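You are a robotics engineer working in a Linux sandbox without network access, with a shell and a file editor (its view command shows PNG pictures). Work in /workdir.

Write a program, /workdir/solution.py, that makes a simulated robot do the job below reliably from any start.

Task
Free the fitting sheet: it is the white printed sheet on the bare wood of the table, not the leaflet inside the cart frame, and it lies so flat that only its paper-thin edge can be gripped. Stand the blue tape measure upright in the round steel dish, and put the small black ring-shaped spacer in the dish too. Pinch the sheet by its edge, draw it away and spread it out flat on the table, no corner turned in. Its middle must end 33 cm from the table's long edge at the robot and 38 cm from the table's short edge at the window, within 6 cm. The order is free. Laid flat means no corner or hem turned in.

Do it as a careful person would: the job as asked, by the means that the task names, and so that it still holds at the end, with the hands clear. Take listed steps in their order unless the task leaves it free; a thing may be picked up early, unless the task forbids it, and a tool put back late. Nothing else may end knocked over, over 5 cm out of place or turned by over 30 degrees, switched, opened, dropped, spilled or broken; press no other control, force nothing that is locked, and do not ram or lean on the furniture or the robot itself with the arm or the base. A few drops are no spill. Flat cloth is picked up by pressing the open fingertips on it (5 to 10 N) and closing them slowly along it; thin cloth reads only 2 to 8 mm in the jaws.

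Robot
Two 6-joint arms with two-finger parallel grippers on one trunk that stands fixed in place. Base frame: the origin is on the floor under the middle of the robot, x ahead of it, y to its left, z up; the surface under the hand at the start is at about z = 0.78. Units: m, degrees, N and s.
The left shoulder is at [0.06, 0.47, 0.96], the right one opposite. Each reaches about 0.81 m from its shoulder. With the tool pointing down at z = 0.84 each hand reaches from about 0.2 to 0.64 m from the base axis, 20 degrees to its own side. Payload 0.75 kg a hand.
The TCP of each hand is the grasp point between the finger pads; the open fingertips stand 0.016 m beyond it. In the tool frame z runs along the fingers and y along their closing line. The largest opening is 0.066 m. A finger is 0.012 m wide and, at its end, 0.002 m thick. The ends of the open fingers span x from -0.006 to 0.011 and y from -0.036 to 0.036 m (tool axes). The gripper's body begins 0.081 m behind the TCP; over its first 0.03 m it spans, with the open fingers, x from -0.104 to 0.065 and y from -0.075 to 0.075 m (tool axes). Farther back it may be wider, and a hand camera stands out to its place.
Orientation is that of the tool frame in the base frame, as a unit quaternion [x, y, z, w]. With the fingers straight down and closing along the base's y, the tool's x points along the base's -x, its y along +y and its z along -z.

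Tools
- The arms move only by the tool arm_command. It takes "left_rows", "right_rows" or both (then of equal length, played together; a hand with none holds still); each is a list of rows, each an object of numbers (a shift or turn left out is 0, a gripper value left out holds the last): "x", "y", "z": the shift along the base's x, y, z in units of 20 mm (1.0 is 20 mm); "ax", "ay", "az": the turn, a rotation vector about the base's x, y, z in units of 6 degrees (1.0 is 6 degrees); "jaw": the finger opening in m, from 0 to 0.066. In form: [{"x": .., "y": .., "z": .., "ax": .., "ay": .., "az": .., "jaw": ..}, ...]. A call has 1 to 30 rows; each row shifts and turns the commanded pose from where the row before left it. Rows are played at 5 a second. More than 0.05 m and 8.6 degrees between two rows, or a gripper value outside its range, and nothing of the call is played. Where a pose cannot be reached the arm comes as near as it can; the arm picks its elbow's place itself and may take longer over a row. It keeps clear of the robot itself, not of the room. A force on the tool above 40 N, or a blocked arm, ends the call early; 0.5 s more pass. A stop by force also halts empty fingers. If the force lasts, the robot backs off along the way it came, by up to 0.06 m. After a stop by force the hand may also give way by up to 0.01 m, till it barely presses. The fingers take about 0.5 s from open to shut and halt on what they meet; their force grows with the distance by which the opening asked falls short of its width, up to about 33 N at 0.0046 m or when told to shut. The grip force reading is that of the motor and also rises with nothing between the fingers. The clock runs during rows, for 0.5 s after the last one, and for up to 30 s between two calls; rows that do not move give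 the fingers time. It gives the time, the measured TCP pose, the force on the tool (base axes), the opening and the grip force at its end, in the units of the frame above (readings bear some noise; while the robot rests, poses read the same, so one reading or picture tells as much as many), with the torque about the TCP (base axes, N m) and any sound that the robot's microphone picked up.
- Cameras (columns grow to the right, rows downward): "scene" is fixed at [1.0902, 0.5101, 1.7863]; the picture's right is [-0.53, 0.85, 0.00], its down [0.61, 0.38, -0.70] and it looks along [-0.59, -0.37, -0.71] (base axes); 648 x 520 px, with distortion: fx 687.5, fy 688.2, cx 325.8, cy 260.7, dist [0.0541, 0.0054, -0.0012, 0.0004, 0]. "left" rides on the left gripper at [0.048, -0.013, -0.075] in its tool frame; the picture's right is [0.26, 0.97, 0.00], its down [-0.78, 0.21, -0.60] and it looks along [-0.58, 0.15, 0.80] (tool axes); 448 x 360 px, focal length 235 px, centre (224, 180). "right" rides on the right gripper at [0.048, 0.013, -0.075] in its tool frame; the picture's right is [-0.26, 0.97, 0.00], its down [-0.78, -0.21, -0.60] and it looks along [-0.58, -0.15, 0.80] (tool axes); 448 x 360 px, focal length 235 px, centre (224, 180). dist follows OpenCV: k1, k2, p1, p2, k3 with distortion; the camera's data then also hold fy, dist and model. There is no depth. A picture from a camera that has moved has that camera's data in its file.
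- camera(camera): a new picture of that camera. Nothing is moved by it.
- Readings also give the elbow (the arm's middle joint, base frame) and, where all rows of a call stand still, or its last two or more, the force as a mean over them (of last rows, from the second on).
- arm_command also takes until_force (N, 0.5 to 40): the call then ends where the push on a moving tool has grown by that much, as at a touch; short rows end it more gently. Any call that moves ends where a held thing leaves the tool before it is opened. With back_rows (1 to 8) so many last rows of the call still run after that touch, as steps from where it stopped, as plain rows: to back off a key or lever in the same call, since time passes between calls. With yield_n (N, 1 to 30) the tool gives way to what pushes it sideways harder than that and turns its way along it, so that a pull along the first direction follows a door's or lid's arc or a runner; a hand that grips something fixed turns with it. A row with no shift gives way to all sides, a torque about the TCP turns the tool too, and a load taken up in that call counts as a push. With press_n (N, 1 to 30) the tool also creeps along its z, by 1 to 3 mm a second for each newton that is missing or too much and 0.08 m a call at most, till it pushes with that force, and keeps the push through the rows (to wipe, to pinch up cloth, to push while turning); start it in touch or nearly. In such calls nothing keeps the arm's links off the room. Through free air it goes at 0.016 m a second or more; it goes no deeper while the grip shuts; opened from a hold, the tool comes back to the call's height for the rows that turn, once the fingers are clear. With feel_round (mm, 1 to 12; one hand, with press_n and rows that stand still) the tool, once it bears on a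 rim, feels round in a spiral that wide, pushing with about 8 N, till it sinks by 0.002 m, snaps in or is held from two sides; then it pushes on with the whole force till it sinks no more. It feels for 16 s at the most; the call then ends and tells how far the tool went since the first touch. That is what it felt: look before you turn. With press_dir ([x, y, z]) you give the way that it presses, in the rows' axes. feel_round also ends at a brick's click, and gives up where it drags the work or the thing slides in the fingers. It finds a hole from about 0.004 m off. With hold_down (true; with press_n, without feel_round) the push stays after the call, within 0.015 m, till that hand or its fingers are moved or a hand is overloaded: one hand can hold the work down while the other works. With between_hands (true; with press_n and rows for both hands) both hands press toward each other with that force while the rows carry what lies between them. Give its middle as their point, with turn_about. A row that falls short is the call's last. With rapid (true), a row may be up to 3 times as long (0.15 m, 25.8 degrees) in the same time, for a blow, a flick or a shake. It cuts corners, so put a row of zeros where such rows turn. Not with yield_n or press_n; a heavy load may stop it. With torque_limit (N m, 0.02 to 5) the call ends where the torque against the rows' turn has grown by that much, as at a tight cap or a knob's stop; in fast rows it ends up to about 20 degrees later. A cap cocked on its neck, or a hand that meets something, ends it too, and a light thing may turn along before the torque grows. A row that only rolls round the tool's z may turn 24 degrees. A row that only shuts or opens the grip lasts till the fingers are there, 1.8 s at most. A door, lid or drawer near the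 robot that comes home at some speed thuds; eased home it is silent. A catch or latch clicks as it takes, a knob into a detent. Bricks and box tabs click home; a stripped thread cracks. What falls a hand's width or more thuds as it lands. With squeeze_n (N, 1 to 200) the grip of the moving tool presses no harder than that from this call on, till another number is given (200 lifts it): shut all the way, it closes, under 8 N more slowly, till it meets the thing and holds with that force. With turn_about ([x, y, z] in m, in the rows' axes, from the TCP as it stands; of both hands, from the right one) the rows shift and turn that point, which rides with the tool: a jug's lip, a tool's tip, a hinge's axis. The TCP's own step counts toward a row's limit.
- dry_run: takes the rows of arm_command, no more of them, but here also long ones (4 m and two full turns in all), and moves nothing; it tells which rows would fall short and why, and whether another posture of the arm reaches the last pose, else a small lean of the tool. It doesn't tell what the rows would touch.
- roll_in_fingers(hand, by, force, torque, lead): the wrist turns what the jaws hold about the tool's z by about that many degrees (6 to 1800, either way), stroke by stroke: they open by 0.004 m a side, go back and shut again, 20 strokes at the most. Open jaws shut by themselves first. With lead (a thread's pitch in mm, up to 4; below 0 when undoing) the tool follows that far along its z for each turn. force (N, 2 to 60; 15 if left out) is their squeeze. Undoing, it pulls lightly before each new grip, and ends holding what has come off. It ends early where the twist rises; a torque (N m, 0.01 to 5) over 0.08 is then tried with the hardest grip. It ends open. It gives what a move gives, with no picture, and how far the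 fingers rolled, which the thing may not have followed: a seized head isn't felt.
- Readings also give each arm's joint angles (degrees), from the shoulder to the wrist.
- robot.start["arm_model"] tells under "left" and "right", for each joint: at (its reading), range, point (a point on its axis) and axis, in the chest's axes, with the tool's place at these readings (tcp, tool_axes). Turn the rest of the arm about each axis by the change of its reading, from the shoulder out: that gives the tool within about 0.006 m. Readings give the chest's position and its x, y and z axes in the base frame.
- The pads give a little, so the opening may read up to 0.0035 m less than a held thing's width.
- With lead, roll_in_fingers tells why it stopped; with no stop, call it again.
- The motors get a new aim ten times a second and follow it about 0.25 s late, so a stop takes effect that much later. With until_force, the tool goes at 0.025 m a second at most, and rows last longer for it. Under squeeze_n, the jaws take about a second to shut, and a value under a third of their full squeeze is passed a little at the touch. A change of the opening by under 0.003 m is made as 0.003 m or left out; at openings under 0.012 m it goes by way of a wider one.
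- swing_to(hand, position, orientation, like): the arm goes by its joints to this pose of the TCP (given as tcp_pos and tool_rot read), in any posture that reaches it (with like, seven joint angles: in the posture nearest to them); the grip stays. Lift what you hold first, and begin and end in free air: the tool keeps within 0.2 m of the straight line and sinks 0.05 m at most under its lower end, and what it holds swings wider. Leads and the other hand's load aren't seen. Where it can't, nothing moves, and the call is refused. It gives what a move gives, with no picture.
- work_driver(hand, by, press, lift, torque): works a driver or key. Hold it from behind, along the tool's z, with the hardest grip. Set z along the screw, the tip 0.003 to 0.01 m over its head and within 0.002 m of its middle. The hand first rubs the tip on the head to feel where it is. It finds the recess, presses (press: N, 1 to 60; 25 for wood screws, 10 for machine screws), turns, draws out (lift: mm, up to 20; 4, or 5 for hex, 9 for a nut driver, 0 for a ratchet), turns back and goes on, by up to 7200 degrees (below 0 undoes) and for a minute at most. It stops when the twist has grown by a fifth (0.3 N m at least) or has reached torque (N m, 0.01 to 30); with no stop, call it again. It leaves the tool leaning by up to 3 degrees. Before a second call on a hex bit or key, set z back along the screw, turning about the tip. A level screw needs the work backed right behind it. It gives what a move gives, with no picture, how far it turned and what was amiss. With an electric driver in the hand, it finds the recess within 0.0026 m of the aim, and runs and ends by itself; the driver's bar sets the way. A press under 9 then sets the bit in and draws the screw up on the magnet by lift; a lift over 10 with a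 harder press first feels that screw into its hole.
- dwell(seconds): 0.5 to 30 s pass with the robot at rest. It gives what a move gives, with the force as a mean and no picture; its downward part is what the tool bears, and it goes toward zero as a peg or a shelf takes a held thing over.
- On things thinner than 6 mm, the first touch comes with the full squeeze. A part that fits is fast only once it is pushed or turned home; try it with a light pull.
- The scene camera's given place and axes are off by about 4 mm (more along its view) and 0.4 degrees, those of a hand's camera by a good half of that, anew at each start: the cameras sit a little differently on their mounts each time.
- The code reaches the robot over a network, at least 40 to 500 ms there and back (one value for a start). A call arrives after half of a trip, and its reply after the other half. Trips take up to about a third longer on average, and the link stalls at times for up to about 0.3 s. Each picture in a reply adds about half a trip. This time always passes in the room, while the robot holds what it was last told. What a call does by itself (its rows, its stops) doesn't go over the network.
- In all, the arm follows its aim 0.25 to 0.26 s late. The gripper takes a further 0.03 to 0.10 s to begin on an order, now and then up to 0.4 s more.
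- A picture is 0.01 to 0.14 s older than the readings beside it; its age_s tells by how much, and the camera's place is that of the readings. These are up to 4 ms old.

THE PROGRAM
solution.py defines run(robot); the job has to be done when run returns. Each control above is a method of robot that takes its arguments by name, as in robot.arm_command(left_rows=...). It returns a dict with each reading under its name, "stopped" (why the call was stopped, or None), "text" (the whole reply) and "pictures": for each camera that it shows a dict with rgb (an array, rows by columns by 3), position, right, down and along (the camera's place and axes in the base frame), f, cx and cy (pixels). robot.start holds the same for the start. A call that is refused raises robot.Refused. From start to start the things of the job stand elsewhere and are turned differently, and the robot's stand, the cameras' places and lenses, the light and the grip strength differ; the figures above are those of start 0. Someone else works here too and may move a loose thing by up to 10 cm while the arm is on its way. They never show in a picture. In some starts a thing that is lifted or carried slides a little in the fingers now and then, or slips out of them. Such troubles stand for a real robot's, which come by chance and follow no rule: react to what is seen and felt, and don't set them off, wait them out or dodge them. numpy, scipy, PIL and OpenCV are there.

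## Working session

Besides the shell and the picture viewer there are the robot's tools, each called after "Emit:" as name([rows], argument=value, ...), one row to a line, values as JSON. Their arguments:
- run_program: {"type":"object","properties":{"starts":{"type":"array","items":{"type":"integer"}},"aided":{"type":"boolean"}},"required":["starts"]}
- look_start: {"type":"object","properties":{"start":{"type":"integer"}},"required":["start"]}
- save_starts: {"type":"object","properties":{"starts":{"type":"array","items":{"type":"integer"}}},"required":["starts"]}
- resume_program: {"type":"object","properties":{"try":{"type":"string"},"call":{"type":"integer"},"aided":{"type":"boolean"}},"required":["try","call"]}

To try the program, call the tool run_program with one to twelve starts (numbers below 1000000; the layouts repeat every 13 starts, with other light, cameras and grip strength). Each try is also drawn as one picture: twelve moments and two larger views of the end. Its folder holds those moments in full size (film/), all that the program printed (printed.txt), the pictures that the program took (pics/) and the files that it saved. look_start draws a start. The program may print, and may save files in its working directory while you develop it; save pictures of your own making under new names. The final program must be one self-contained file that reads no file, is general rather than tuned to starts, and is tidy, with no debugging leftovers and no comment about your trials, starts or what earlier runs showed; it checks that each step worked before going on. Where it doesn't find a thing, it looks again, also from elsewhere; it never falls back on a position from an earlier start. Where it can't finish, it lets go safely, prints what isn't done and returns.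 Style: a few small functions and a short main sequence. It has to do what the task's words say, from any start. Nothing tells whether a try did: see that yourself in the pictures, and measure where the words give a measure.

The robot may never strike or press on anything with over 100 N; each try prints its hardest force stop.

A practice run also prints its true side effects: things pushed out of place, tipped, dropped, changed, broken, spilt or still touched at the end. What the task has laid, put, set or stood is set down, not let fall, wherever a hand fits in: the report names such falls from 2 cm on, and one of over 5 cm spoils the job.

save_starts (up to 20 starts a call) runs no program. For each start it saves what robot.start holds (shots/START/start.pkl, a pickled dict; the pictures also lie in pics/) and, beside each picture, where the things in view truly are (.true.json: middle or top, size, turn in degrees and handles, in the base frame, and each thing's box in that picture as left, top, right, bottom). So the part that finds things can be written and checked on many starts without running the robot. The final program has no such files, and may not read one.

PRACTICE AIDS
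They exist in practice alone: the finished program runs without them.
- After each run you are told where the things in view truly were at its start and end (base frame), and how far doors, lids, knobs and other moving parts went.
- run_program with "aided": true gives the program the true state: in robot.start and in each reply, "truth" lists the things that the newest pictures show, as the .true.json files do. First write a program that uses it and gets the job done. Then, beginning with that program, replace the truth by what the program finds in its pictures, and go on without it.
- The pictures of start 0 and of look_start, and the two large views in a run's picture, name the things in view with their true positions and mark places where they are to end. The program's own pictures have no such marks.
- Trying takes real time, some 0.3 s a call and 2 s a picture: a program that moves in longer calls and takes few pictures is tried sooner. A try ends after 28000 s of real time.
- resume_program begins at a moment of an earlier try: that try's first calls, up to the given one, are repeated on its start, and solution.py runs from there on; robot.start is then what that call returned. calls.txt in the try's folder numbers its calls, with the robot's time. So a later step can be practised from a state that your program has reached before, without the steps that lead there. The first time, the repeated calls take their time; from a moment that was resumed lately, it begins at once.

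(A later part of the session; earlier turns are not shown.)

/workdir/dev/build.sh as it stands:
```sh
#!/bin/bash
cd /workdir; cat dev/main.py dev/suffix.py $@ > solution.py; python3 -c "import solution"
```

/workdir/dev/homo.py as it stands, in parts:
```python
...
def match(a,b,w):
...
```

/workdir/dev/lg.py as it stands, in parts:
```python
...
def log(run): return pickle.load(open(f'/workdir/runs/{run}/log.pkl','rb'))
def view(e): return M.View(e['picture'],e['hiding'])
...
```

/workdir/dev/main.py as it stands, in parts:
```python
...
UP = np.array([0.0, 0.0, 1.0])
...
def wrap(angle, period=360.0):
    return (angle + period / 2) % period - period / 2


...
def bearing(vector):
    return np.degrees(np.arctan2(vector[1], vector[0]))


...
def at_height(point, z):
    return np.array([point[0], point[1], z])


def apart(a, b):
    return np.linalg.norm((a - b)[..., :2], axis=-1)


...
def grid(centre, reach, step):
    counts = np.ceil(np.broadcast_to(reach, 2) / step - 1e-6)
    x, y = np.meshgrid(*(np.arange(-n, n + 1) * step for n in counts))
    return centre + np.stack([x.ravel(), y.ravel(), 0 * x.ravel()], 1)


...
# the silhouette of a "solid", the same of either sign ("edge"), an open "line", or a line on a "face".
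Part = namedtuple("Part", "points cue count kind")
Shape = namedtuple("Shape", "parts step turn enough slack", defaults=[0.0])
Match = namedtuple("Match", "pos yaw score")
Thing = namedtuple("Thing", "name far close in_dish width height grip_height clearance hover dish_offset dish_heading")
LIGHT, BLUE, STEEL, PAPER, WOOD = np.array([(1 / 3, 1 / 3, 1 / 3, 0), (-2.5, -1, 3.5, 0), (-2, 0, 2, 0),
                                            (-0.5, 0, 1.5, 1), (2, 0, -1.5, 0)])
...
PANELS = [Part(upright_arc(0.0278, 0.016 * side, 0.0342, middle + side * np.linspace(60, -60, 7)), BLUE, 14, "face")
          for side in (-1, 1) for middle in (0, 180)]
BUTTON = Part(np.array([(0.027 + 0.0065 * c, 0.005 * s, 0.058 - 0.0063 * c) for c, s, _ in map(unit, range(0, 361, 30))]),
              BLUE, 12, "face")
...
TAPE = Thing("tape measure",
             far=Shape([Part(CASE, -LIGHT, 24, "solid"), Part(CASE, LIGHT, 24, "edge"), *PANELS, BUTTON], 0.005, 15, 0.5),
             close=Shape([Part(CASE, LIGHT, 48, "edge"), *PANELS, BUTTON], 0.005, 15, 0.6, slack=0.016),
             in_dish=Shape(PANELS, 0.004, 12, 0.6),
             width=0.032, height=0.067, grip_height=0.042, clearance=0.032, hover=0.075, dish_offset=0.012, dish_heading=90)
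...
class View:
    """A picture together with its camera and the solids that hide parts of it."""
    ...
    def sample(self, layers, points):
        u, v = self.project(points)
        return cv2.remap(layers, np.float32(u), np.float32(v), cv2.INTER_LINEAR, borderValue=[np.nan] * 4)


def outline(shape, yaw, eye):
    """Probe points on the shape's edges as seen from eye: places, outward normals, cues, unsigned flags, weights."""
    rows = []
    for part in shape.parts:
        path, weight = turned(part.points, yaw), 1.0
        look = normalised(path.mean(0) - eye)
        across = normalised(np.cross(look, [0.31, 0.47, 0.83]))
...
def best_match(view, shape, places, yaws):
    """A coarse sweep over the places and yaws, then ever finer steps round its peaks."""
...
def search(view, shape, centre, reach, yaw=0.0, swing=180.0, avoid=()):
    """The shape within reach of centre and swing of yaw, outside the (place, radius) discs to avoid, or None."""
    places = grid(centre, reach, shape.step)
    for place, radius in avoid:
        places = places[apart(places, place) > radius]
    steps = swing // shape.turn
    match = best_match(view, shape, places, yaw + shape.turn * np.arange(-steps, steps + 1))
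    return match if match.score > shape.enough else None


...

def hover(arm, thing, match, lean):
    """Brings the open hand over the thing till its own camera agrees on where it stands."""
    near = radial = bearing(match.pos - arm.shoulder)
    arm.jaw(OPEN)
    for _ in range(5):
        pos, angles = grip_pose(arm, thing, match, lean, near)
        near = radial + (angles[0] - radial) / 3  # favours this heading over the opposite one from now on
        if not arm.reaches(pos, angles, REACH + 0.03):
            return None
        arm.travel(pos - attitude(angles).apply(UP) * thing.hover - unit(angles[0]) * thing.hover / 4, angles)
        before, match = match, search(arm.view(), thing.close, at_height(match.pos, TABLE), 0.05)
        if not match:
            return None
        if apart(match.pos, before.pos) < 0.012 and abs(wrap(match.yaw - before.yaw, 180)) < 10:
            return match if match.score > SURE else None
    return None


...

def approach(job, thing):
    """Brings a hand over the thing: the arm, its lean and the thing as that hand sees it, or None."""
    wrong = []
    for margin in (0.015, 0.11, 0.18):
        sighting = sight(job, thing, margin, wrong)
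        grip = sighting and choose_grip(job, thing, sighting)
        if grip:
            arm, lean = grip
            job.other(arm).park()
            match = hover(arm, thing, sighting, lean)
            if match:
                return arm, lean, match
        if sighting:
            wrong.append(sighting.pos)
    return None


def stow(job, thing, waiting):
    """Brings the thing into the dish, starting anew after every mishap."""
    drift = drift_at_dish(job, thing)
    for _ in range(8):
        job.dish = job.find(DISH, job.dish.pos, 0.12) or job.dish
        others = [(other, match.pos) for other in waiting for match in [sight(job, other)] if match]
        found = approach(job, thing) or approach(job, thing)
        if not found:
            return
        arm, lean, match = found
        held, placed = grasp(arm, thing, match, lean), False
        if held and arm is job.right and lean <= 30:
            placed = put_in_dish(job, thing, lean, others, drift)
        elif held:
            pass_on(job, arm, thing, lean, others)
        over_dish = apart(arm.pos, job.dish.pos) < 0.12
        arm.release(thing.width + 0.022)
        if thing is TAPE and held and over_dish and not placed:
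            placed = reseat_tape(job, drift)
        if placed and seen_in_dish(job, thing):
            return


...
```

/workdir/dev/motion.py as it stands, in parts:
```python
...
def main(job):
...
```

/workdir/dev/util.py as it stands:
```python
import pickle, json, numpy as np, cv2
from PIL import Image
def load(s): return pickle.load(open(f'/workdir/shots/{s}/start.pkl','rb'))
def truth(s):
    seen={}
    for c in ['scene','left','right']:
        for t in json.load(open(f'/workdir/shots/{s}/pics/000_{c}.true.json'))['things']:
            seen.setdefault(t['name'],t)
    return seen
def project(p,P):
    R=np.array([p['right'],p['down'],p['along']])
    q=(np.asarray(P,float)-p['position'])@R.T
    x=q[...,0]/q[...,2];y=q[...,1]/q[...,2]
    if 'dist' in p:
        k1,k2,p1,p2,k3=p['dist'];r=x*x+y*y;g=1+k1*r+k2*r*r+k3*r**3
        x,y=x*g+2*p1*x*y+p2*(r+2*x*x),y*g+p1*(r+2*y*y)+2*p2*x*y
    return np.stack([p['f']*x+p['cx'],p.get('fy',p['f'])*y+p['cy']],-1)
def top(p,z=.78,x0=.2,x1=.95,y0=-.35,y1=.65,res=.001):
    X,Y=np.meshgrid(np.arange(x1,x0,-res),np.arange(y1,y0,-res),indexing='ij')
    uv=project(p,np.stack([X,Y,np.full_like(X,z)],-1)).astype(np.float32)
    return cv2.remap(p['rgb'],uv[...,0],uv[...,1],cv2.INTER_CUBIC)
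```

```bash
cd /workdir && cat > dev/t42.py <<'E'
import sys,glob; sys.path.insert(0,'/workdir/dev')
from lg import *
from util import load, truth
from multiprocessing import Pool
cv2.setNumThreads(1)
def blueness(view,places,off,sig):
    blue=np.log(cv2.GaussianBlur(np.float32(view.picture['rgb']),(0,0),sig)+off)@np.float32(M.BLUE[:3])*view.free
    size=int(0.085*view.picture['f']/np.linalg.norm(places.mean(0)-view.eye))|1
    blue=cv2.dilate(blue,cv2.getStructuringElement(cv2.MORPH_ELLIPSE,(size,size)))
    return np.nan_to_num(view.sample(blue,places[:,None]+0.034*M.UP)[:,0])
D=[]
for s in range(80): D.append((f's{s}',load(s)['pictures']['scene'],(),truth(s)))
for r in '2012 114 23 36 49 62'.split():
    V=log('086_start'+r)['views']
    for i in ((0,1,3) if int(r)>100 else (1,3)): D.append((f'{r}:{i}',V[i]['picture'],V[i]['hiding'],V[0]['truth']))
def one(a):
    k,(off,sig,rel,mg)=a; n,pic,hid,T=D[k]; v=M.View(pic,hid); shape=M.TAPE.far
    tp=T['tape measure']; c=M.at_height(T['wheel fitting sheet']['centre'],.78); p=M.at_height(tp['centre'],.78)
    if hid: p=p+[-.022,-.017,0]
    pl=M.grid(c,M.SHEET_HALF+mg,shape.step); pl=pl[M.apart(pl,np.array(T['steel parts dish']['centre']))>.085]
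    b=blueness(v,pl,off,sig); bt=b[M.apart(pl,p)<.012].max(); keep=pl[b>rel*b.max()]
    m=M.best_match(v,shape,keep,np.arange(-12,12)*15.)
    return bt/b.max(),len(keep)/len(pl),m.score,M.apart(m.pos,p),abs(M.wrap(m.yaw-tp['yaw'],180)),bt
if __name__=='__main__':
    with Pool(2) as pool:
        for p in eval(sys.argv[1]):
            R=np.array(pool.map(one,[(k,p) for k in range(len(D))])); print(p,'kept %.2f'%R[:,1].mean(),'min ratio',np.sort(R[:,0])[:5].round(2),'min blue',np.sort(R[:,5])[:5].round(2))
            for d,r in zip(D,R):
                if r[3]>.022 or r[4]>20 or r[2]<.56: print('   ',d[0],r.round(2))
E
time python3 dev/t42.py "[(40,1,.75,.015),(40,1,.75,.11),(40,1,.75,.18)]"
```

```text
(40, 1, 0.75, 0.015) kept 0.15 min ratio [1. 1. 1. 1. 1.] min blue [0.86 0.91 0.91 0.99 1.01]
    s49 [1.000e+00 8.000e-02 4.200e-01 2.000e-02 6.844e+01 9.100e-01]
    s55 [1.000e+00 1.900e-01 7.400e-01 1.000e-02 2.181e+01 1.530e+00]
    s68 [1.000e+00 1.900e-01 6.000e-01 2.000e-02 2.181e+01 1.590e+00]
    2012:0 [1.000e+00 7.000e-02 5.100e-01 2.000e-02 2.438e+01 1.580e+00]
    114:0 [1.000e+00 1.800e-01 5.900e-01 3.000e-02 5.156e+01 1.050e+00]
    49:1 [1.   0.   0.56 0.   8.44 1.8 ]
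    62:1 [1.   0.05 0.55 0.   0.94 2.26]
(40, 1, 0.75, 0.11) kept 0.07 min ratio [0.85 0.89 0.94 1.   1.  ] min blue [0.86 0.91 0.91 0.99 1.01]
    s49 [ 1.    0.05  0.5   0.06 37.5   0.91]
    s55 [1.000e+00 1.100e-01 7.400e-01 1.000e-02 2.181e+01 1.530e+00]
    2012:0 [1.000e+00 5.000e-02 5.100e-01 2.000e-02 2.719e+01 1.580e+00]
    114:0 [8.500e-01 1.000e-01 5.800e-01 3.000e-02 5.062e+01 1.050e+00]
    49:1 [1.   0.01 0.55 0.   4.69 1.8 ]
(40, 1, 0.75, 0.18) kept 0.05 min ratio [0.83 0.89 0.92 0.94 1.  ] min blue [0.86 0.91 0.91 0.99 1.01]
    s49 [1.00e+00 3.00e-02 5.00e-01 6.00e-02 3.75e+01 9.10e-01]
    s55 [1.000e+00 7.000e-02 7.400e-01 1.000e-02 2.181e+01 1.530e+00]
    2012:0 [1.000e+00 3.000e-02 5.100e-01 2.000e-02 2.719e+01 1.580e+00]
    114:0 [8.300e-01 8.000e-02 5.700e-01 3.000e-02 4.875e+01 1.050e+00]
    49:1 [1.   0.   0.55 0.   4.69 1.8 ]
real	0m50.578s
user	1m35.990s
sys	0m2.995s
```

```bash
cd /workdir && cat > dev/t43.py <<'E'
import sys,glob,os; sys.path.insert(0,'/workdir/dev')
from lg import *
def blueness(view,places,off=40,sig=1):
    blue=np.log(cv2.GaussianBlur(np.float32(view.picture['rgb']),(0,0),sig)+off)@np.float32(M.BLUE[:3])*view.free
    size=int(0.075*view.picture['f']/np.linalg.norm(places.mean(0)-view.eye))|1
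    blue=cv2.dilate(blue,np.ones((size,size),np.uint8))
    return np.nan_to_num(view.sample(blue,places[:,None]+0.034*M.UP)[:,0])
out=[]
for f in sorted(glob.glob('/workdir/runs/0[678]?_*/log.pkl')):
    r=f.split('/')[-2]; L=log(r)
    if not isinstance(L,dict) or 'finds' not in L: continue
    for k,n,m,*c in L['finds']:
        if n!='tape measure@close': continue
        e=L['views'][k]; v=view(e); b=blueness(v,np.array([m[0]]))[0]
        out.append((b,m[2],r,k,e['by'],np.round(m[0],3).tolist()))
out.sort()
print(len(out))
for o in out[:45]: print('%.2f %.2f'%o[:2],*o[2:])
print('low scores')
for o in sorted(out,key=lambda o:o[1])[:30]: print('%.2f %.2f'%o[:2],*o[2:])
E
time python3 dev/t43.py
```

```text
547
0.37 0.45 081_start114 47 hover [0.61, -0.051, 0.79]
0.37 0.44 081_start114 49 hover [0.611, -0.059, 0.79]
0.58 0.58 084_start2012 56 hover [0.373, 0.365, 0.775]
0.61 0.52 083_start2011 43 hover [0.357, 0.348, 0.767]
0.62 0.53 081_start114 51 hover [0.354, 0.398, 0.773]
0.62 0.52 083_start2011 37 hover [0.357, 0.353, 0.773]
0.62 0.63 084_start2012 53 hover [0.359, 0.366, 0.788]
0.63 0.49 083_start2011 41 hover [0.368, 0.33, 0.768]
0.64 0.63 084_start2012 44 hover [0.357, 0.366, 0.791]
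0.64 0.62 084_start2012 55 hover [0.355, 0.371, 0.793]
0.65 0.62 084_start2012 54 hover [0.357, 0.381, 0.793]
0.65 0.58 085_start2012 47 hover [0.477, 0.39, 0.765]
0.65 0.60 084_start2012 46 hover [0.354, 0.372, 0.789]
0.65 0.52 084_start2012 50 hover [0.593, -0.078, 0.792]
0.65 0.49 083_start2011 35 hover [0.366, 0.332, 0.771]
0.66 0.61 084_start2012 45 hover [0.355, 0.38, 0.794]
0.66 0.53 084_start2012 48 hover [0.464, 0.369, 0.787]
0.69 0.58 085_start2012 42 hover [0.476, 0.39, 0.765]
0.71 0.58 084_start2012 58 hover [0.477, 0.391, 0.765]
0.84 0.81 073_start1003 13 grasp [0.372, 0.15, 0.783]
0.87 0.52 083_start114 38 hover [0.487, 0.477, 0.779]
0.88 0.77 084_start114 34 hover [0.327, 0.064, 0.788]
0.92 0.55 077_start1001 57 hover [0.495, 0.333, 0.768]
0.92 0.56 084_start2012 60 hover [0.491, 0.453, 0.777]
0.96 0.57 077_start1001 107 hover [0.463, 0.344, 0.764]
0.97 0.54 077_start1001 77 hover [0.457, 0.341, 0.764]
0.98 0.82 073_start1003 12 grasp [0.37, 0.149, 0.781]
0.98 0.61 077_start1001 71 hover [0.367, 0.309, 0.792]
0.99 0.60 077_start1001 72 hover [0.348, 0.347, 0.786]
1.01 0.58 077_start1001 106 hover [0.42, 0.348, 0.777]
1.02 0.59 077_start1001 93 hover [0.451, 0.316, 0.765]
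1.02 0.60 077_start1001 103 hover [0.451, 0.315, 0.765]
1.02 0.82 073_start1003 10 hover [0.368, 0.152, 0.777]
1.03 0.59 077_start1001 31 hover [0.446, 0.322, 0.769]
1.03 0.61 077_start1001 54 hover [0.419, 0.306, 0.789]
1.03 0.61 077_start1001 94 hover [0.453, 0.306, 0.784]
1.03 0.61 077_start1001 102 hover [0.443, 0.314, 0.777]
1.04 0.62 077_start1001 30 hover [0.424, 0.309, 0.785]
1.04 0.61 077_start1001 73 hover [0.448, 0.311, 0.765]
1.04 0.61 077_start1001 105 hover [0.438, 0.307, 0.794]
1.04 0.61 077_start1001 41 hover [0.424, 0.286, 0.777]
1.05 0.64 077_start1001 39 hover [0.388, 0.331, 0.79]
1.05 0.61 077_start1001 53 hover [0.446, 0.31, 0.765]
1.05 0.66 077_start1001 43 grasp [0.427, 0.29, 0.784]
1.05 0.54 077_start1001 96 grasp [0.462, 0.309, 0.772]
low scores
2.09 0.42 077_start1001 22 grasp [0.434, 0.067, 0.774]
0.37 0.44 081_start114 49 hover [0.611, -0.059, 0.79]
0.37 0.45 081_start114 47 hover [0.61, -0.051, 0.79]
0.65 0.49 083_start2011 35 hover [0.366, 0.332, 0.771]
0.63 0.49 083_start2011 41 hover [0.368, 0.33, 0.768]
0.65 0.52 084_start2012 50 hover [0.593, -0.078, 0.792]
0.62 0.52 083_start2011 37 hover [0.357, 0.353, 0.773]
0.87 0.52 083_start114 38 hover [0.487, 0.477, 0.779]
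0.61 0.52 083_start2011 43 hover [0.357, 0.348, 0.767]
0.66 0.53 084_start2012 48 hover [0.464, 0.369, 0.787]
0.62 0.53 081_start114 51 hover [0.354, 0.398, 0.773]
1.80 0.54 077_start1001 114 hover [0.49, 0.032, 0.767]
1.05 0.54 077_start1001 96 grasp [0.462, 0.309, 0.772]
1.79 0.54 077_start1001 56 hover [0.438, 0.019, 0.766]
1.87 0.54 077_start1001 115 hover [0.49, 0.033, 0.767]
0.97 0.54 077_start1001 77 hover [0.457, 0.341, 0.764]
0.92 0.55 077_start1001 57 hover [0.495, 0.333, 0.768]
1.83 0.56 077_start1001 100 hover [0.488, 0.031, 0.767]
1.05 0.56 077_start1001 37 hover [0.473, 0.339, 0.771]
0.92 0.56 084_start2012 60 hover [0.491, 0.453, 0.777]
1.07 0.57 077_start1001 95 grasp [0.459, 0.308, 0.783]
1.89 0.57 085_start2012 45 hover [0.333, 0.321, 0.788]
2.66 0.57 077_start1001 76 hover [0.478, -0.037, 0.786]
1.82 0.57 077_start1001 91 hover [0.488, 0.031, 0.767]
1.84 0.57 077_start1001 27 hover [0.439, 0.016, 0.767]
1.93 0.57 077_start1001 69 hover [0.488, 0.027, 0.768]
1.25 0.57 083_start2011 39 hover [0.384, -0.014, 0.767]
0.96 0.57 077_start1001 107 hover [0.463, 0.344, 0.764]
2.64 0.57 077_start1001 51 hover [0.442, 0.024, 0.77]
1.79 0.57 077_start1001 49 hover [0.44, 0.017, 0.765]
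real	0m4.540s
user	0m2.335s
sys	0m2.240s
```

```bash
cd /workdir && python3 - <<'E'
s=open('dev/main.py').read()
def rep(a,b):
    global s
    assert s.count(a)==1,a
    s=s.replace(a,b)
rep('''Part = namedtuple("Part", "points cue count kind")
Shape = namedtuple("Shape", "parts step turn enough slack", defaults=[0.0])
''','''Part = namedtuple("Part", "points cue count kind")
# A shape is sought in steps of place and turn and must score enough. Its height may seem off by slack,
# as a hand's camera is not quite where it is read to be. A blue one is sought only round the bluest spots.
Shape = namedtuple("Shape", "parts step turn enough slack blue", defaults=[0.0, False])
''')
rep('''*PANELS, BUTTON], 0.005, 15, 0.5),''','''*PANELS, BUTTON], 0.005, 15, 0.4,
                       blue=True),''')
rep('''        return cv2.remap(layers, np.float32(u), np.float32(v), cv2.INTER_LINEAR, borderValue=[np.nan] * 4)
''','''        return cv2.remap(layers, np.float32(u), np.float32(v), cv2.INTER_LINEAR, borderValue=[np.nan] * 4)

    def blueness(self, places):
        """The strongest blue that shows where a tape measure at each of the places would."""
        blue = np.log(cv2.GaussianBlur(np.float32(self.picture["rgb"]), (0, 0), 1) + 40) @ np.float32(BLUE[:3])
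        size = int(0.08 * self.picture["f"] / np.linalg.norm(places.mean(0) - self.eye)) | 1
        spread = cv2.dilate(blue.clip(0) * self.free, np.ones((size, size), np.uint8))
        return np.nan_to_num(self.sample(spread, places[:, None] + UP * TAPE.height / 2)[:, 0])
''')
rep('''    steps = swing // shape.turn
''','''    if shape.blue:
        blueness = view.blueness(places)
        places = places[blueness >= 0.75 * blueness.max()]
    steps = swing // shape.turn
''')
rep('''def hover(arm, thing, match, lean):
    """Brings the open hand over the thing till its own camera agrees on where it stands."""
    near = radial = bearing(match.pos - arm.shoulder)
''','''def hover(arm, thing, match, lean, swerve):
    """Brings the open hand over the thing till its own camera agrees on where it stands."""
    radial = bearing(match.pos - arm.shoulder)
    near = radial + swerve
''')
rep('''def approach(job, thing):
    """Brings a hand over the thing: the arm, its lean and the thing as that hand sees it, or None."""
''','''def approach(job, thing, swerve):
    """Brings a hand over the thing, from the side of swerve: the arm, its lean and the thing as it sees it, or None."""
''')
rep('match = hover(arm, thing, sighting, lean)','match = hover(arm, thing, sighting, lean, swerve)')
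rep('found = approach(job, thing) or approach(job, thing)','found = next(filter(None, (approach(job, thing, swerve) for swerve in (0, 35, -35))), None)')
open('dev/main.py','w').write(s)
E
cat > dev/t44.py <<'E'
import sys,glob; sys.path.insert(0,'/workdir/dev')
from lg import *
from util import load, truth
D=[]
for s in range(80): D.append((f's{s}',load(s)['pictures']['scene'],(),truth(s)))
for r in '2012 114 23 36 49 62'.split():
    V=log('086_start'+r)['views']
    for i in ((0,1,2,3) if int(r)>100 else (1,2,3)): D.append((f'{r}:{i}',V[i]['picture'],V[i]['hiding'],V[0]['truth']))
for n,pic,hid,T in D:
    v=M.View(pic,hid); tp=T['tape measure']; c=M.at_height(T['wheel fitting sheet']['centre'],.78); p=M.at_height(tp['centre'],.78)
    if hid: p=p+[-.022,-.017,0]
    m=M.search(v,M.TAPE.far,c,M.SHEET_HALF+.015,avoid=[(np.array(T['steel parts dish']['centre']),.085)])
    if not m: print(n,None); continue
    r=np.array([m.score,M.apart(m.pos,p),abs(M.wrap(m.yaw-tp['yaw'],180))])
    if r[1]>.022 or r[2]>20 or r[0]<.56: print(n,r.round(3))
E
python3 dev/t44.py; dev/build.sh
```

```text
s49 [4.1600e-01 2.2000e-02 6.8438e+01]
s55 [7.3500e-01 8.0000e-03 2.1812e+01]
2012:0 [5.1200e-01 1.7000e-02 2.4375e+01]
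2012:2 None
114:0 [5.9100e-01 2.5000e-02 5.1562e+01]
114:2 [ 0.431  0.215 30.938]
23:2 None
36:2 [ 0.462  0.352 87.188]
49:1 [5.570e-01 1.000e-03 8.438e+00]
49:2 [ 0.518  0.153 15.   ]
62:1 [0.554 0.002 0.938]
62:2 [ 0.466  0.351 89.062]
```

Emit:
run_program(starts=[2012,49,3000,3001,3002,3003,3004,3005,3006,3007])

```text
start 2012: the program ran to its end; ended at 357 s after 279 calls; force stops 0; side effects: none; picture: runs/087_start2012/film.png
truly, at the start (base frame, m): tape measure middle [0.307, 0.281, 0.814], turned 45.0 degrees; parts dish top [0.38, -0.09, 0.802], turned 90.0 degrees; wheel spacer middle [0.513, 0.054, 0.791], turned 73.0 degrees; wheel fitting sheet middle [0.415, 0.185, 0.78], its own corners [[0.533, 0.051, 0.78], [0.513, 0.334, 0.78], [0.297, 0.319, 0.78], [0.317, 0.036, 0.78]], 100% lying open; assembly table right end top [0.61, 0.19, 0.78], turned 90.0 degrees; steel parts dish middle [0.38, -0.09, 0.809], turned 90.0 degrees; lock nut middle [0.512, -0.168, 0.849], turned 90.0 degrees; tow handle middle [0.763, 0.45, 0.793], turned 90.0 degrees; lock nut middle [0.333, -0.492, 0.849], turned 90.0 degrees; rubber mallet middle [0.9, 0.295, 0.809], turned -177.0 degrees; instruction leaflet middle [0.566, -0.418, 0.797], its own corners [[0.63, -0.584, 0.79], [0.707, -0.311, 0.788], [0.501, -0.253, 0.806], [0.424, -0.526, 0.801]], 100% lying open
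truly, at the end (base frame, m): tape measure middle [0.4, -0.087, 0.836], turned 92.0 degrees; wheel spacer middle [0.348, -0.088, 0.813], turned -24.0 degrees; wheel fitting sheet middle [0.585, 0.211, 0.78], its own corners [[0.705, 0.079, 0.78], [0.679, 0.362, 0.78], [0.464, 0.342, 0.78], [0.49, 0.059, 0.78]], 100% lying open; assembly table right end top [0.61, 0.19, 0.78], turned 90.0 degrees; steel parts dish middle [0.38, -0.09, 0.809], turned 90.0 degrees; lock nut middle [0.333, -0.492, 0.849], turned 90.0 degrees; lock nut middle [0.512, -0.168, 0.849], turned 90.0 degrees
dri+ hov+ gra+ set+ pas hov+ gra+ set+ put+ see+ sto dri+ hov+ gra+ set+ pas hov+ gra+ put- hov+ gra+ set+ put+ see+ sto see+ see+ sur+ sli sur+ bri+ sco+ pin+ dra lie+ stops 1

start 49: the program ran to its end; ended at 276 s after 228 calls; force stops 0; side effects: none; picture: runs/087_start49/film.png
truly, at the start (base frame, m): tape measure middle [0.307, 0.281, 0.814], turned 45.0 degrees; parts dish top [0.38, -0.09, 0.802], turned 90.0 degrees; wheel spacer middle [0.513, 0.054, 0.791], turned 73.0 degrees; wheel fitting sheet middle [0.415, 0.185, 0.78], its own corners [[0.533, 0.051, 0.78], [0.513, 0.334, 0.78], [0.297, 0.319, 0.78], [0.317, 0.036, 0.78]], 100% lying open; assembly table right end top [0.61, 0.19, 0.78], turned 90.0 degrees; steel parts dish middle [0.38, -0.09, 0.809], turned 90.0 degrees; lock nut middle [0.513, -0.168, 0.849], turned 90.0 degrees; tow handle middle [0.762, 0.45, 0.793], turned 90.0 degrees
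truly, at the end (base frame, m): tape measure middle [0.399, -0.088, 0.836], turned -89.0 degrees; wheel spacer middle [0.346, -0.09, 0.813], turned -13.0 degrees; wheel fitting sheet middle [0.585, 0.209, 0.78], its own corners [[0.705, 0.077, 0.78], [0.681, 0.36, 0.78], [0.466, 0.342, 0.78], [0.489, 0.059, 0.78]], 100% lying open; assembly table right end top [0.61, 0.19, 0.78], turned 90.0 degrees; steel parts dish middle [0.38, -0.09, 0.809], turned 90.0 degrees; lock nut middle [0.333, -0.492, 0.849], turned 90.0 degrees; lock nut middle [0.513, -0.168, 0.849], turned 90.0 degrees
dri+ hov+ gra+ set+ pas hov+ gra+ set+ put+ see+ sto dri+ hov+ gra+ set+ pas hov+ gra+ set+ put+ see+ sto see+ see+ sur+ sli sur+ bri+ sco+ pin+ dra lie+ stops 0

start 3000: the program ran to its end; ended at 362 s after 269 calls; force stops 0; side effects: none; picture: runs/087_start3000/film.png
truly, at the start (base frame, m): tape measure middle [0.307, 0.281, 0.814], turned 45.0 degrees; parts dish top [0.38, -0.09, 0.802], turned 90.0 degrees; wheel spacer middle [0.513, 0.054, 0.791], turned 73.0 degrees; wheel fitting sheet middle [0.415, 0.185, 0.78], its own corners [[0.533, 0.051, 0.78], [0.513, 0.334, 0.78], [0.297, 0.319, 0.78], [0.317, 0.036, 0.78]], 100% lying open; assembly table right end top [0.61, 0.19, 0.78], turned 90.0 degrees; steel parts dish middle [0.38, -0.09, 0.809], turned 90.0 degrees; lock nut middle [0.512, -0.168, 0.849], turned 90.0 degrees; tow handle middle [0.763, 0.45, 0.793], turned 90.0 degrees; instruction leaflet middle [0.566, -0.418, 0.797], its own corners [[0.63, -0.584, 0.79], [0.707, -0.311, 0.788], [0.501, -0.253, 0.806], [0.424, -0.526, 0.801]], 100% lying open
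truly, at the end (base frame, m): tape measure middle [0.398, -0.088, 0.836], turned 93.0 degrees; wheel spacer middle [0.35, -0.085, 0.813], turned -7.0 degrees; wheel fitting sheet middle [0.587, 0.201, 0.78], its own corners [[0.703, 0.066, 0.78], [0.687, 0.349, 0.78], [0.471, 0.337, 0.78], [0.488, 0.053, 0.78]], 100% lying open; assembly table right end top [0.61, 0.19, 0.78], turned 90.0 degrees; steel parts dish middle [0.38, -0.09, 0.809], turned 90.0 degrees; lock nut middle [0.512, -0.168, 0.849], turned 90.0 degrees
dri+ hov+ gra+ set+ pas hov+ gra+ set+ put+ see+ sto dri+ hov+ gra+ set+ pas hov+ gra+ put- hov+ gra+ set+ put+ see+ sto see+ see+ sur+ sli sur+ bri+ sco+ pin+ dra lie+ stops 1

start 3001: the program ran to its end; ended at 633 s after 429 calls; force stops 5, the hardest at 46 N; side effects: none; picture: runs/087_start3001/film.png
truly, at the start (base frame, m): tape measure middle [0.435, 0.221, 0.814], turned 177.0 degrees; parts dish top [0.38, -0.14, 0.802], turned 90.0 degrees; wheel spacer middle [0.332, 0.072, 0.791], turned 63.0 degrees; wheel fitting sheet middle [0.415, 0.135, 0.78], its own corners [[0.533, 0.001, 0.78], [0.513, 0.284, 0.78], [0.297, 0.269, 0.78], [0.317, -0.014, 0.78]], 100% lying open; assembly table right end top [0.61, 0.14, 0.78], turned 90.0 degrees; steel parts dish middle [0.38, -0.14, 0.809], turned 90.0 degrees; lock nut middle [0.513, -0.218, 0.849], turned 90.0 degrees
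truly, at the end (base frame, m): tape measure middle [0.395, -0.136, 0.836], turned 91.0 degrees; wheel spacer middle [0.354, -0.135, 0.813], turned 0.0 degrees; wheel fitting sheet middle [0.366, 0.149, 0.783], its own corners [[0.482, 0.015, 0.78], [0.463, 0.297, 0.794], [0.253, 0.272, 0.808], [0.267, 0.001, 0.78]], 100% lying open; assembly table right end top [0.61, 0.14, 0.78], turned 90.0 degrees; steel parts dish middle [0.38, -0.14, 0.809], turned 90.0 degrees; lock nut middle [0.513, -0.218, 0.849], turned 90.0 degrees
Not done: the sheet is not seen flat at its place.
dri+ hov+ gra+ set+ put+ see+ sto dri+ hov+ gra+ set+ pas hov+ gra+ set+ put+ see+ sto see+ see+ sur+ sli sur+ bri+ sco+ pin- sur+ sli sur+ sli sur+ bri+ sco+ pin- sur+ sli sur+ bri+ sco+ pin- sur+ bri+ sco+ pin- sur+ bri+ sco- sur+ bri+ sco- sur+ bri+ sco- sur+ bri+ sco- stops 5

start 3002: the program ran to its end; ended at 407 s after 340 calls; force stops 0; side effects: none; picture: runs/087_start3002/film.png
truly, at the start (base frame, m): tape measure middle [0.423, 0.082, 0.814], turned -57.0 degrees; parts dish top [0.38, -0.14, 0.802], turned 90.0 degrees; wheel spacer middle [0.459, 0.16, 0.791], turned 158.0 degrees; wheel fitting sheet middle [0.415, 0.135, 0.78], its own corners [[0.533, 0.001, 0.78], [0.513, 0.284, 0.78], [0.297, 0.269, 0.78], [0.317, -0.014, 0.78]], 100% lying open; assembly table right end top [0.61, 0.14, 0.78], turned 90.0 degrees; steel parts dish middle [0.38, -0.14, 0.809], turned 90.0 degrees; lock nut middle [0.513, -0.218, 0.849], turned 90.0 degrees
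truly, at the end (base frame, m): tape measure middle [0.392, -0.127, 0.836], turned -89.0 degrees; wheel spacer middle [0.336, -0.131, 0.813], turned 69.0 degrees; wheel fitting sheet middle [0.584, 0.154, 0.78], its own corners [[0.701, 0.02, 0.78], [0.682, 0.303, 0.78], [0.466, 0.289, 0.78], [0.485, 0.005, 0.78]], 100% lying open; assembly table right end top [0.61, 0.14, 0.78], turned 90.0 degrees; steel parts dish middle [0.376, -0.14, 0.809], turned 87.0 degrees; lock nut middle [0.513, -0.218, 0.849], turned 90.0 degrees; lock nut middle [0.333, -0.542, 0.849], turned 90.0 degrees
dri+ hov+ gra+ set+ pas hov+ gra+ set+ put+ see+ sto dri+ hov+ gra+ set+ pas hov+ gra+ set+ put+ see+ sto see+ see+ sur+ sli sur+ bri+ sco+ pin+ dra sur+ sli sur+ sli sur+ sli sur+ bri+ sco+ pin+ dra lie+ stops 0

start 3003: the program ran to its end; ended at 264 s after 210 calls; force stops 0; side effects: none; picture: runs/087_start3003/film.png
truly, at the start (base frame, m): tape measure middle [0.447, 0.099, 0.814], turned -138.0 degrees; parts dish top [0.38, -0.14, 0.802], turned 90.0 degrees; wheel spacer middle [0.373, 0.06, 0.791], turned -141.0 degrees; wheel fitting sheet middle [0.415, 0.135, 0.78], its own corners [[0.533, 0.001, 0.78], [0.513, 0.284, 0.78], [0.297, 0.269, 0.78], [0.317, -0.014, 0.78]], 100% lying open; assembly table right end top [0.61, 0.14, 0.78], turned 90.0 degrees; steel parts dish middle [0.38, -0.14, 0.809], turned 90.0 degrees; lock nut middle [0.512, -0.218, 0.849], turned 90.0 degrees
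truly, at the end (base frame, m): tape measure middle [0.397, -0.138, 0.836], turned -90.0 degrees; parts dish top [0.38, -0.14, 0.802], turned 90.0 degrees; wheel fitting sheet middle [0.582, 0.148, 0.78], its own corners [[0.697, 0.011, 0.78], [0.683, 0.295, 0.78], [0.467, 0.284, 0.78], [0.481, 0.001, 0.78]], 100% lying open; assembly table right end top [0.61, 0.14, 0.78], turned 90.0 degrees; steel parts dish middle [0.38, -0.14, 0.809], turned 90.0 degrees; lock nut middle [0.512, -0.218, 0.849], turned 90.0 degrees
dri+ hov+ gra+ set+ put+ see+ sto dri+ hov+ gra+ set+ pas hov+ gra+ set+ put+ see+ sto see+ see+ sur+ sli sur+ bri+ sco+ pin+ dra lie+ stops 0

start 3004: the program ran to its end; ended at 223 s after 201 calls; force stops 0; side effects: none; picture: runs/087_start3004/film.png
truly, at the start (base frame, m): tape measure middle [0.402, 0.086, 0.814], turned -147.0 degrees; parts dish top [0.38, -0.14, 0.802], turned 90.0 degrees; wheel spacer middle [0.484, 0.159, 0.791], turned -96.0 degrees; wheel fitting sheet middle [0.415, 0.135, 0.78], its own corners [[0.533, 0.001, 0.78], [0.513, 0.284, 0.78], [0.297, 0.269, 0.78], [0.317, -0.014, 0.78]], 100% lying open; assembly table right end top [0.61, 0.14, 0.78], turned 90.0 degrees; steel parts dish middle [0.38, -0.14, 0.809], turned 90.0 degrees; lock nut middle [0.513, -0.218, 0.849], turned 90.0 degrees
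truly, at the end (base frame, m): tape measure middle [0.393, -0.136, 0.836], turned -90.0 degrees; wheel fitting sheet middle [0.579, 0.145, 0.78], its own corners [[0.696, 0.01, 0.78], [0.679, 0.293, 0.78], [0.463, 0.28, 0.78], [0.48, -0.003, 0.78]], 100% lying open; assembly table right end top [0.61, 0.14, 0.78], turned 90.0 degrees; steel parts dish middle [0.38, -0.14, 0.809], turned 90.0 degrees; lock nut middle [0.513, -0.218, 0.849], turned 90.0 degrees
dri+ hov+ gra+ set+ put+ see+ sto dri+ hov+ gra+ set+ pas hov+ gra+ set+ put+ see+ sto see+ see+ sur+ sli sur+ bri+ sco+ pin+ dra lie+ stops 0

start 3005: the program ran to its end; ended at 658 s after 488 calls; force stops 0; side effects: none; picture: runs/087_start3005/film.png
truly, at the start (base frame, m): tape measure middle [0.375, 0.137, 0.814], turned -13.0 degrees; parts dish top [0.38, -0.14, 0.802], turned 90.0 degrees; wheel spacer middle [0.517, 0.082, 0.791], turned 149.0 degrees; wheel fitting sheet middle [0.415, 0.135, 0.78], its own corners [[0.533, 0.001, 0.78], [0.513, 0.284, 0.78], [0.297, 0.269, 0.78], [0.317, -0.014, 0.78]], 100% lying open; assembly table right end top [0.61, 0.14, 0.78], turned 90.0 degrees; steel parts dish middle [0.38, -0.14, 0.809], turned 90.0 degrees; lock nut middle [0.513, -0.218, 0.849], turned 90.0 degrees; tow handle middle [0.762, 0.4, 0.793], turned 90.0 degrees
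truly, at the end (base frame, m): tape measure middle [0.402, -0.142, 0.836], turned -84.0 degrees; wheel spacer middle [0.349, -0.141, 0.813], turned 74.0 degrees; wheel fitting sheet middle [0.585, 0.157, 0.78], its own corners [[0.705, 0.025, 0.78], [0.68, 0.308, 0.78], [0.465, 0.288, 0.78], [0.49, 0.006, 0.78]], 100% lying open; assembly table right end top [0.61, 0.14, 0.78], turned 90.0 degrees; steel parts dish middle [0.38, -0.14, 0.809], turned 90.0 degrees; lock nut middle [0.513, -0.218, 0.849], turned 90.0 degrees
dri+ hov+ gra+ set+ pas hov+ gra+ set+ put+ see+ sto dri+ hov+ gra+ set+ pas hov+ gra+ set+ put+ see+ sto see+ see+ sur+ sli sur+ bri+ sco+ pin- sur+ sli sur+ sli sur+ bri+ sco+ pin- sur+ sli sur+ sli sur+ sli sur+ sli sur+ bri+ sco+ pin- sur+ sli sur+ sli sur+ bri+ sco+ pin+ dra lie+ stops 0

start 3006: the program ran to its end; ended at 238 s after 195 calls; force stops 0; side effects: none; picture: runs/087_start3006/film.png
truly, at the start (base frame, m): tape measure middle [0.367, 0.205, 0.814], turned 169.0 degrees; parts dish top [0.38, -0.19, 0.802], turned 90.0 degrees; wheel spacer middle [0.479, 0.034, 0.791], turned 86.0 degrees; wheel fitting sheet middle [0.415, 0.085, 0.78], its own corners [[0.533, -0.049, 0.78], [0.513, 0.234, 0.78], [0.297, 0.219, 0.78], [0.317, -0.064, 0.78]], 100% lying open; assembly table right end top [0.61, 0.09, 0.78], turned 90.0 degrees; steel parts dish middle [0.38, -0.19, 0.809], turned 90.0 degrees; lock nut middle [0.512, -0.268, 0.849], turned 90.0 degrees
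truly, at the end (base frame, m): tape measure middle [0.391, -0.183, 0.836], turned 91.0 degrees; parts dish top [0.38, -0.19, 0.802], turned 90.0 degrees; wheel spacer middle [0.349, -0.184, 0.813], turned 34.0 degrees; wheel fitting sheet middle [0.581, 0.104, 0.78], its own corners [[0.703, -0.026, 0.78], [0.673, 0.257, 0.78], [0.459, 0.234, 0.78], [0.489, -0.048, 0.78]], 100% lying open; assembly table right end top [0.61, 0.09, 0.78], turned 90.0 degrees; steel parts dish middle [0.38, -0.19, 0.809], turned 90.0 degrees; lock nut middle [0.512, -0.268, 0.849], turned 90.0 degrees
dri+ hov+ gra+ set+ put+ see+ sto dri+ hov+ gra+ set+ pas hov+ gra+ set+ put+ see+ sto see+ see+ sur+ sli sur+ bri+ sco+ pin+ dra lie+ stops 0

start 3007: the program ran to its end; ended at 254 s after 229 calls; force stops 0; side effects: none; picture: runs/087_start3007/film.png
truly, at the start (base frame, m): tape measure middle [0.485, 0.204, 0.814], turned 78.0 degrees; parts dish top [0.38, -0.09, 0.802], turned 90.0 degrees; wheel spacer middle [0.473, 0.061, 0.791], turned 145.0 degrees; wheel fitting sheet middle [0.415, 0.185, 0.78], its own corners [[0.533, 0.051, 0.78], [0.513, 0.334, 0.78], [0.297, 0.319, 0.78], [0.317, 0.036, 0.78]], 100% lying open; assembly table right end top [0.61, 0.19, 0.78], turned 90.0 degrees; steel parts dish middle [0.38, -0.09, 0.809], turned 90.0 degrees; lock nut middle [0.512, -0.168, 0.849], turned 90.0 degrees
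truly, at the end (base frame, m): tape measure middle [0.393, -0.087, 0.836], turned 90.0 degrees; wheel spacer middle [0.351, -0.087, 0.813], turned 78.0 degrees; wheel fitting sheet middle [0.583, 0.192, 0.78], its own corners [[0.701, 0.058, 0.78], [0.681, 0.341, 0.78], [0.466, 0.326, 0.78], [0.485, 0.043, 0.78]], 100% lying open; assembly table right end top [0.61, 0.19, 0.78], turned 90.0 degrees; steel parts dish middle [0.38, -0.09, 0.809], turned 90.0 degrees; lock nut middle [0.512, -0.168, 0.849], turned 90.0 degrees
dri+ hov+ gra+ set+ pas hov+ gra+ set+ put+ see+ sto dri+ hov+ gra+ set+ pas hov+ gra+ set+ put+ see+ sto see+ see+ sur+ sli sur+ bri+ sco+ pin+ dra lie+ stops 0
```

```bash
cd /workdir; awk '/>bring_to_edge/{p=1} p' runs/087_start3001/events.txt | cut -c1-260 | head -150
```

```text
140 160 >bring_to_edge
140 160 >survey
142 163 see 33 SHEET [0.422, 0.138] 4 0.92 
146 168 see 34 SHEET_CORNER [0.298, 0.253] 15 0.83 
146 168 see 34 TABLE_CORNER [0.239, 0.504] 9 0.85 
146 168 <survey True
146 168 >slide_sheet left
156 186 <slide_sheet None [0.338, 0.155, 0.839] 0.0
156 186 >survey
159 190 see 35 SHEET [0.364, 0.152] 3 0.93 
163 195 see 36 SHEET_CORNER [0.241, 0.263] 15 0.88 
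163 195 see 36 TABLE_CORNER [0.24, 0.509] 10 0.84 
163 195 <survey True
163 195 <bring_to_edge True
163 195 >scoop_corner left
169 202 see 37 SHEET_CORNER [0.243, 0.269] 15 0.93 
175 206 see 38 SHEET_CORNER [0.254, 0.271] 16 0.92 
178 209 see 39 SHEET_CORNER [0.263, 0.276] 16 0.91 
181 212 <scoop_corner True [0.283, 0.254, 0.795] 0.0597
181 212 >pinch_corner left
187 217 <pinch_corner False [0.274, 0.249, 0.798] 0.0448
192 228 see 46 SHEET [0.373, 0.132] 10 0.92 
192 228 >bring_to_edge
192 228 >survey
193 228 see 47 SHEET [0.373, 0.132] 10 0.92 
196 232 see 48 SHEET_CORNER [0.238, 0.23] 22 0.87 
196 232 see 48 TABLE_CORNER [0.236, 0.512] 10 0.84 
196 232 <survey True
196 232 >slide_sheet left
205 250 <slide_sheet None [0.488, 0.18, 0.841] 0.0
205 250 >survey
208 253 see 49 SHEET [0.426, 0.15] 8 0.92 
212 259 see 50 SHEET_CORNER [0.295, 0.253] 21 0.85 
212 259 see 50 TABLE_CORNER [0.242, 0.504] 9 0.88 
212 259 <survey True
212 259 >slide_sheet left
222 278 <slide_sheet None [0.361, 0.136, 0.839] 0.0
222 278 >survey
225 281 see 51 SHEET [0.366, 0.153] 3 0.93 
229 286 see 52 SHEET_CORNER [0.243, 0.265] 14 0.89 
229 286 see 52 TABLE_CORNER [0.241, 0.509] 10 0.84 
229 286 <survey True
229 286 <bring_to_edge True
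229 286 >scoop_corner left
234 292 see 53 SHEET_CORNER [0.245, 0.271] 15 0.93 
239 295 see 54 SHEET_CORNER [0.252, 0.273] 16 0.92 
243 298 see 55 SHEET_CORNER [0.263, 0.278] 16 0.91 
245 301 <scoop_corner True [0.283, 0.252, 0.794] 0.06
245 301 >pinch_corner left
251 306 <pinch_corner False [0.275, 0.248, 0.798] 0.0448
256 315 see 62 SHEET [0.396, 0.13] 1 0.92 
256 315 >bring_to_edge
256 315 >survey
257 315 see 63 SHEET [0.396, 0.13] 1 0.92 
260 320 see 64 SHEET_CORNER [0.279, 0.248] 14 0.83 
260 320 see 64 TABLE_CORNER [0.239, 0.505] 10 0.84 
260 320 <survey True
260 320 >slide_sheet left
270 338 <slide_sheet None [0.34, 0.195, 0.838] 0.0
270 338 >survey
273 341 see 65 SHEET [0.371, 0.153] 4 0.93 
277 346 see 66 SHEET_CORNER [0.246, 0.263] 15 0.87 
277 346 see 66 TABLE_CORNER [0.242, 0.508] 9 0.85 
277 346 <survey True
277 346 <bring_to_edge True
277 346 >scoop_corner left
282 352 see 67 SHEET_CORNER [0.249, 0.269] 15 0.94 
288 357 see 68 SHEET_CORNER [0.258, 0.271] 17 0.92 
291 359 see 69 SHEET_CORNER [0.269, 0.276] 17 0.91 
293 362 <scoop_corner True [0.292, 0.251, 0.794] 0.06
293 362 >pinch_corner left
295 364 <pinch_corner False [0.288, 0.254, 0.795] 0.0456
300 374 see 72 SHEET [0.373, 0.156] 7 0.83 
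300 374 >bring_to_edge
300 374 >survey
301 374 see 73 SHEET [0.374, 0.156] 7 0.84 
305 380 see 74 SHEET_CORNER [0.247, 0.242] 27 0.87 
305 380 see 74 TABLE_CORNER [0.24, 0.509] 10 0.84 
305 380 <survey True
305 380 <bring_to_edge True
305 380 >scoop_corner left
310 385 see 75 SHEET_CORNER [0.261, 0.267] 11 0.63 
314 388 see 76 SHEET_CORNER [0.277, 0.262] 8 0.63 
317 391 see 77 SHEET_CORNER [0.276, 0.268] 15 0.73 
318 392 <scoop_corner True [0.296, 0.249, 0.795] 0.06
318 392 >pinch_corner left
320 394 <pinch_corner False [0.292, 0.249, 0.796] 0.0448
325 404 see 80 SHEET [0.371, 0.158] 3 0.88 
325 404 >bring_to_edge
325 404 >survey
326 404 see 81 SHEET [0.371, 0.158] 3 0.88 
330 410 see 82 SHEET_CORNER [0.254, 0.24] 24 0.82 
330 410 see 82 TABLE_CORNER [0.245, 0.507] 9 0.88 
330 410 <survey True
330 410 <bring_to_edge True
330 410 >scoop_corner left
335 416 see 83 SHEET_CORNER [0.275, 0.325] 11 0.63 
339 418 see 84 SHEET_CORNER [0.295, 0.325] 12 0.58 
344 423 see 85 SHEET_CORNER [0.292, 0.36] 16 0.58 
345 425 STOP stopped in row 3 (left hand): the force on the tool passed its limit at 46 N (the readings are from after the stop); the commanded pose is now the mea [0.297, 0.3214, 0.7931] [-0.5, 1.8, 1.0] [-0.39, 0.04, -0.19]
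345 425 <scoop_corner False [0.297, 0.321, 0.793] 0.0597
350 459 see 86 SHEET [0.37, 0.157] 3 0.88 
350 459 >bring_to_edge
350 459 >survey
351 459 see 87 SHEET [0.371, 0.157] 3 0.88 
354 464 see 88 SHEET_CORNER [0.255, 0.242] 22 0.81 
354 464 see 88 TABLE_CORNER [0.246, 0.507] 9 0.88 
354 464 <survey True
354 464 <bring_to_edge True
354 464 >scoop_corner left
359 470 see 89 SHEET_CORNER [0.273, 0.324] 13 0.65 
365 475 see 90 SHEET_CORNER [0.293, 0.325] 14 0.61 
370 479 see 91 SHEET_CORNER [0.292, 0.36] 14 0.61 
371 481 STOP stopped in row 3 (left hand): the force on the tool passed its limit at 40 N (the readings are from after the stop); the commanded pose is now the mea [0.2981, 0.3219, 0.7933] [1.5, 2.3, 0.6] [-0.36, 0.04, -0.13]
371 481 <scoop_corner False [0.298, 0.322, 0.793] 0.0604
376 515 see 92 SHEET [0.371, 0.158] 3 0.88 
376 515 >bring_to_edge
376 515 >survey
377 515 see 93 SHEET [0.371, 0.157] 3 0.88 
381 521 see 94 SHEET_CORNER [0.256, 0.24] 23 0.84 
381 521 see 94 TABLE_CORNER [0.246, 0.507] 9 0.88 
381 521 <survey True
381 521 <bring_to_edge True
381 521 >scoop_corner left
386 527 see 95 SHEET_CORNER [0.275, 0.326] 10 0.64 
392 531 see 96 SHEET_CORNER [0.295, 0.322] 12 0.57 
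395 535 STOP stopped in row 1 (left hand): the force on the tool passed its limit at 40 N (the readings are from after the stop); the commanded pose is now the mea [0.2999, 0.3152, 0.7925] [1.7, 3.3, -0.5] [-0.39, 0.05, -0.06]
396 535 see 97 SHEET_CORNER [0.289, 0.361] 16 0.57 
398 538 STOP stopped in row 3 (left hand): the force on the tool passed its limit at 46 N (the readings are from after the stop); the commanded pose is now the mea [0.298, 0.3248, 0.7928] [0.2, 2.1, -0.6] [-0.38, 0.03, -0.19]
398 538 <scoop_corner False [0.298, 0.325, 0.793] 0.0612
403 572 see 98 SHEET [0.371, 0.157] 3 0.88 
403 572 >bring_to_edge
403 572 >survey
404 572 see 99 SHEET [0.371, 0.158] 3 0.88 
408 578 see 100 SHEET_CORNER [0.256, 0.24] 23 0.83 
408 578 see 100 TABLE_CORNER [0.246, 0.506] 9 0.88 
408 578 <survey True
408 578 <bring_to_edge True
408 578 >scoop_corner left
414 585 see 101 SHEET_CORNER [0.274, 0.326] 10 0.65 
418 588 see 102 SHEET_CORNER [0.295, 0.323] 12 0.58 
423 592 see 103 SHEET_CORNER [0.315, 0.279] 16 0.57 
424 594 STOP stopped in row 3 (left hand): the force on the tool passed its limit at 40 N (the readings are from after the stop); the commanded pose is now the mea [0.2997, 0.3178, 0.7908] [2.7, -4.3, -1.4] [0.39, -0.03, 0.22]
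424 594 <scoop_corner False [0.3, 0.318, 0.791] 0.06
429 633 see 104 SHEET [0.371, 0.158] 3 0.88 
```

```bash
cd /workdir && cat dev/cv.py dev/t35.py; awk '/>bring_to_edge/{p=1} p' runs/087_start3005/events.txt | grep -E "scoop|pinch|STOP|bring" | cut -c1-200
```

```text
import sys; sys.path.insert(0,'/workdir/dev')
from lg import *
r,side,nm,a,b=sys.argv[1:6]; L=log(r); nm={'t':'tape measure','w':'wheel spacer'}[nm]
for c in L['calls'][int(a)-1:int(b)]:
    if c['k']=='camera': continue
    t=c['truth'][nm]; q=M.Rotation.from_quat(c['rd'][side+'_tool_rot']); A=(q*M.DOWN.inv()).as_euler('ZYX',degrees=True)*[1,-1,1]
    print(c['n'],'%.1f'%c['rd']['time'],'/'.join(c['by'][2:4]),np.round(c['rd'][side+'_tcp_pos'],3).tolist(),A.round().astype(int).tolist(),c['rd'][side+'_grip_width'],c['rd'][side+'_grasp_force'],t['centre'],t['tilt'],t.get('turn',t.get('yaw')),c['truth']['steel parts dish']['centre'][:2])
import sys,os; sys.path.insert(0,'/workdir/dev')
from lg import *
for r in sys.argv[1:]:
    if not os.path.exists(f'/workdir/runs/{r}/log.pkl'): continue
    L=log(r); out=[]
    ev=[e for e in L['events'] if e[2] in('>scoop_corner','<scoop_corner','<pinch_corner')]
    for i,e in enumerate(ev):
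        if e[2]!='>scoop_corner': continue
        end=ev[i+1]; V=[(k,v) for k,v in enumerate(L['views']) if e[0]<v['call']<=end[0]]
        res='s-' if not end[3] else 'OK' if ev[i+2][3] else 'p-'
        P=[m[0] for k,n,m,*_ in L['finds'] if k in [k for k,v in V]]
        z=[round((np.array(v['truth']['wheel fitting sheet']['own_corners'])[2,2]-.78)*1000) for k,v in V]
        c=[c for c in L['calls'] if c['n']==end[0]][0]; q=M.Rotation.from_quat(c['rd']['left_tool_rot']); h=(q*M.DOWN.inv()).as_euler('ZYX',degrees=True)[0]
        zz=round((np.array(c['truth']['wheel fitting sheet']['own_corners'])[2,2]-.78)*1000)
        out.append('%s h%.0f z%s>%d d%s'%(res,h,z[-1:],zz,[(M.turned(b-a,-h)[:2]*1000).round().astype(int).tolist() for a,b in zip(P,P[1:])]))
    if out: print(r[:3],r[9:],' | '.join(out))
169 204 >bring_to_edge
191 241 <bring_to_edge True
191 241 >scoop_corner left
210 260 <scoop_corner True [0.286, 0.266, 0.794] 0.0599
210 260 >pinch_corner left
216 265 <pinch_corner False [0.275, 0.26, 0.8] 0.0449
221 276 >bring_to_edge
258 339 <bring_to_edge True
258 339 >scoop_corner left
273 354 <scoop_corner True [0.274, 0.259, 0.794] 0.0599
273 354 >pinch_corner left
286 366 <pinch_corner False [0.252, 0.243, 0.817] 0.028
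291 376 >bring_to_edge
365 499 <bring_to_edge True
365 499 >scoop_corner left
383 517 <scoop_corner True [0.275, 0.255, 0.794] 0.0599
383 517 >pinch_corner left
392 526 <pinch_corner False [0.258, 0.245, 0.816] 0.0283
397 536 >bring_to_edge
434 599 <bring_to_edge True
434 599 >scoop_corner left
450 616 <scoop_corner True [0.277, 0.268, 0.794] 0.0599
450 616 >pinch_corner left
466 632 <pinch_corner True [0.253, 0.257, 0.83] 0.0016
```

```bash
cd /workdir && python3 dev/lg.py 087_start3001:37:46,53:58,70,71
```

```text
(no output)
```

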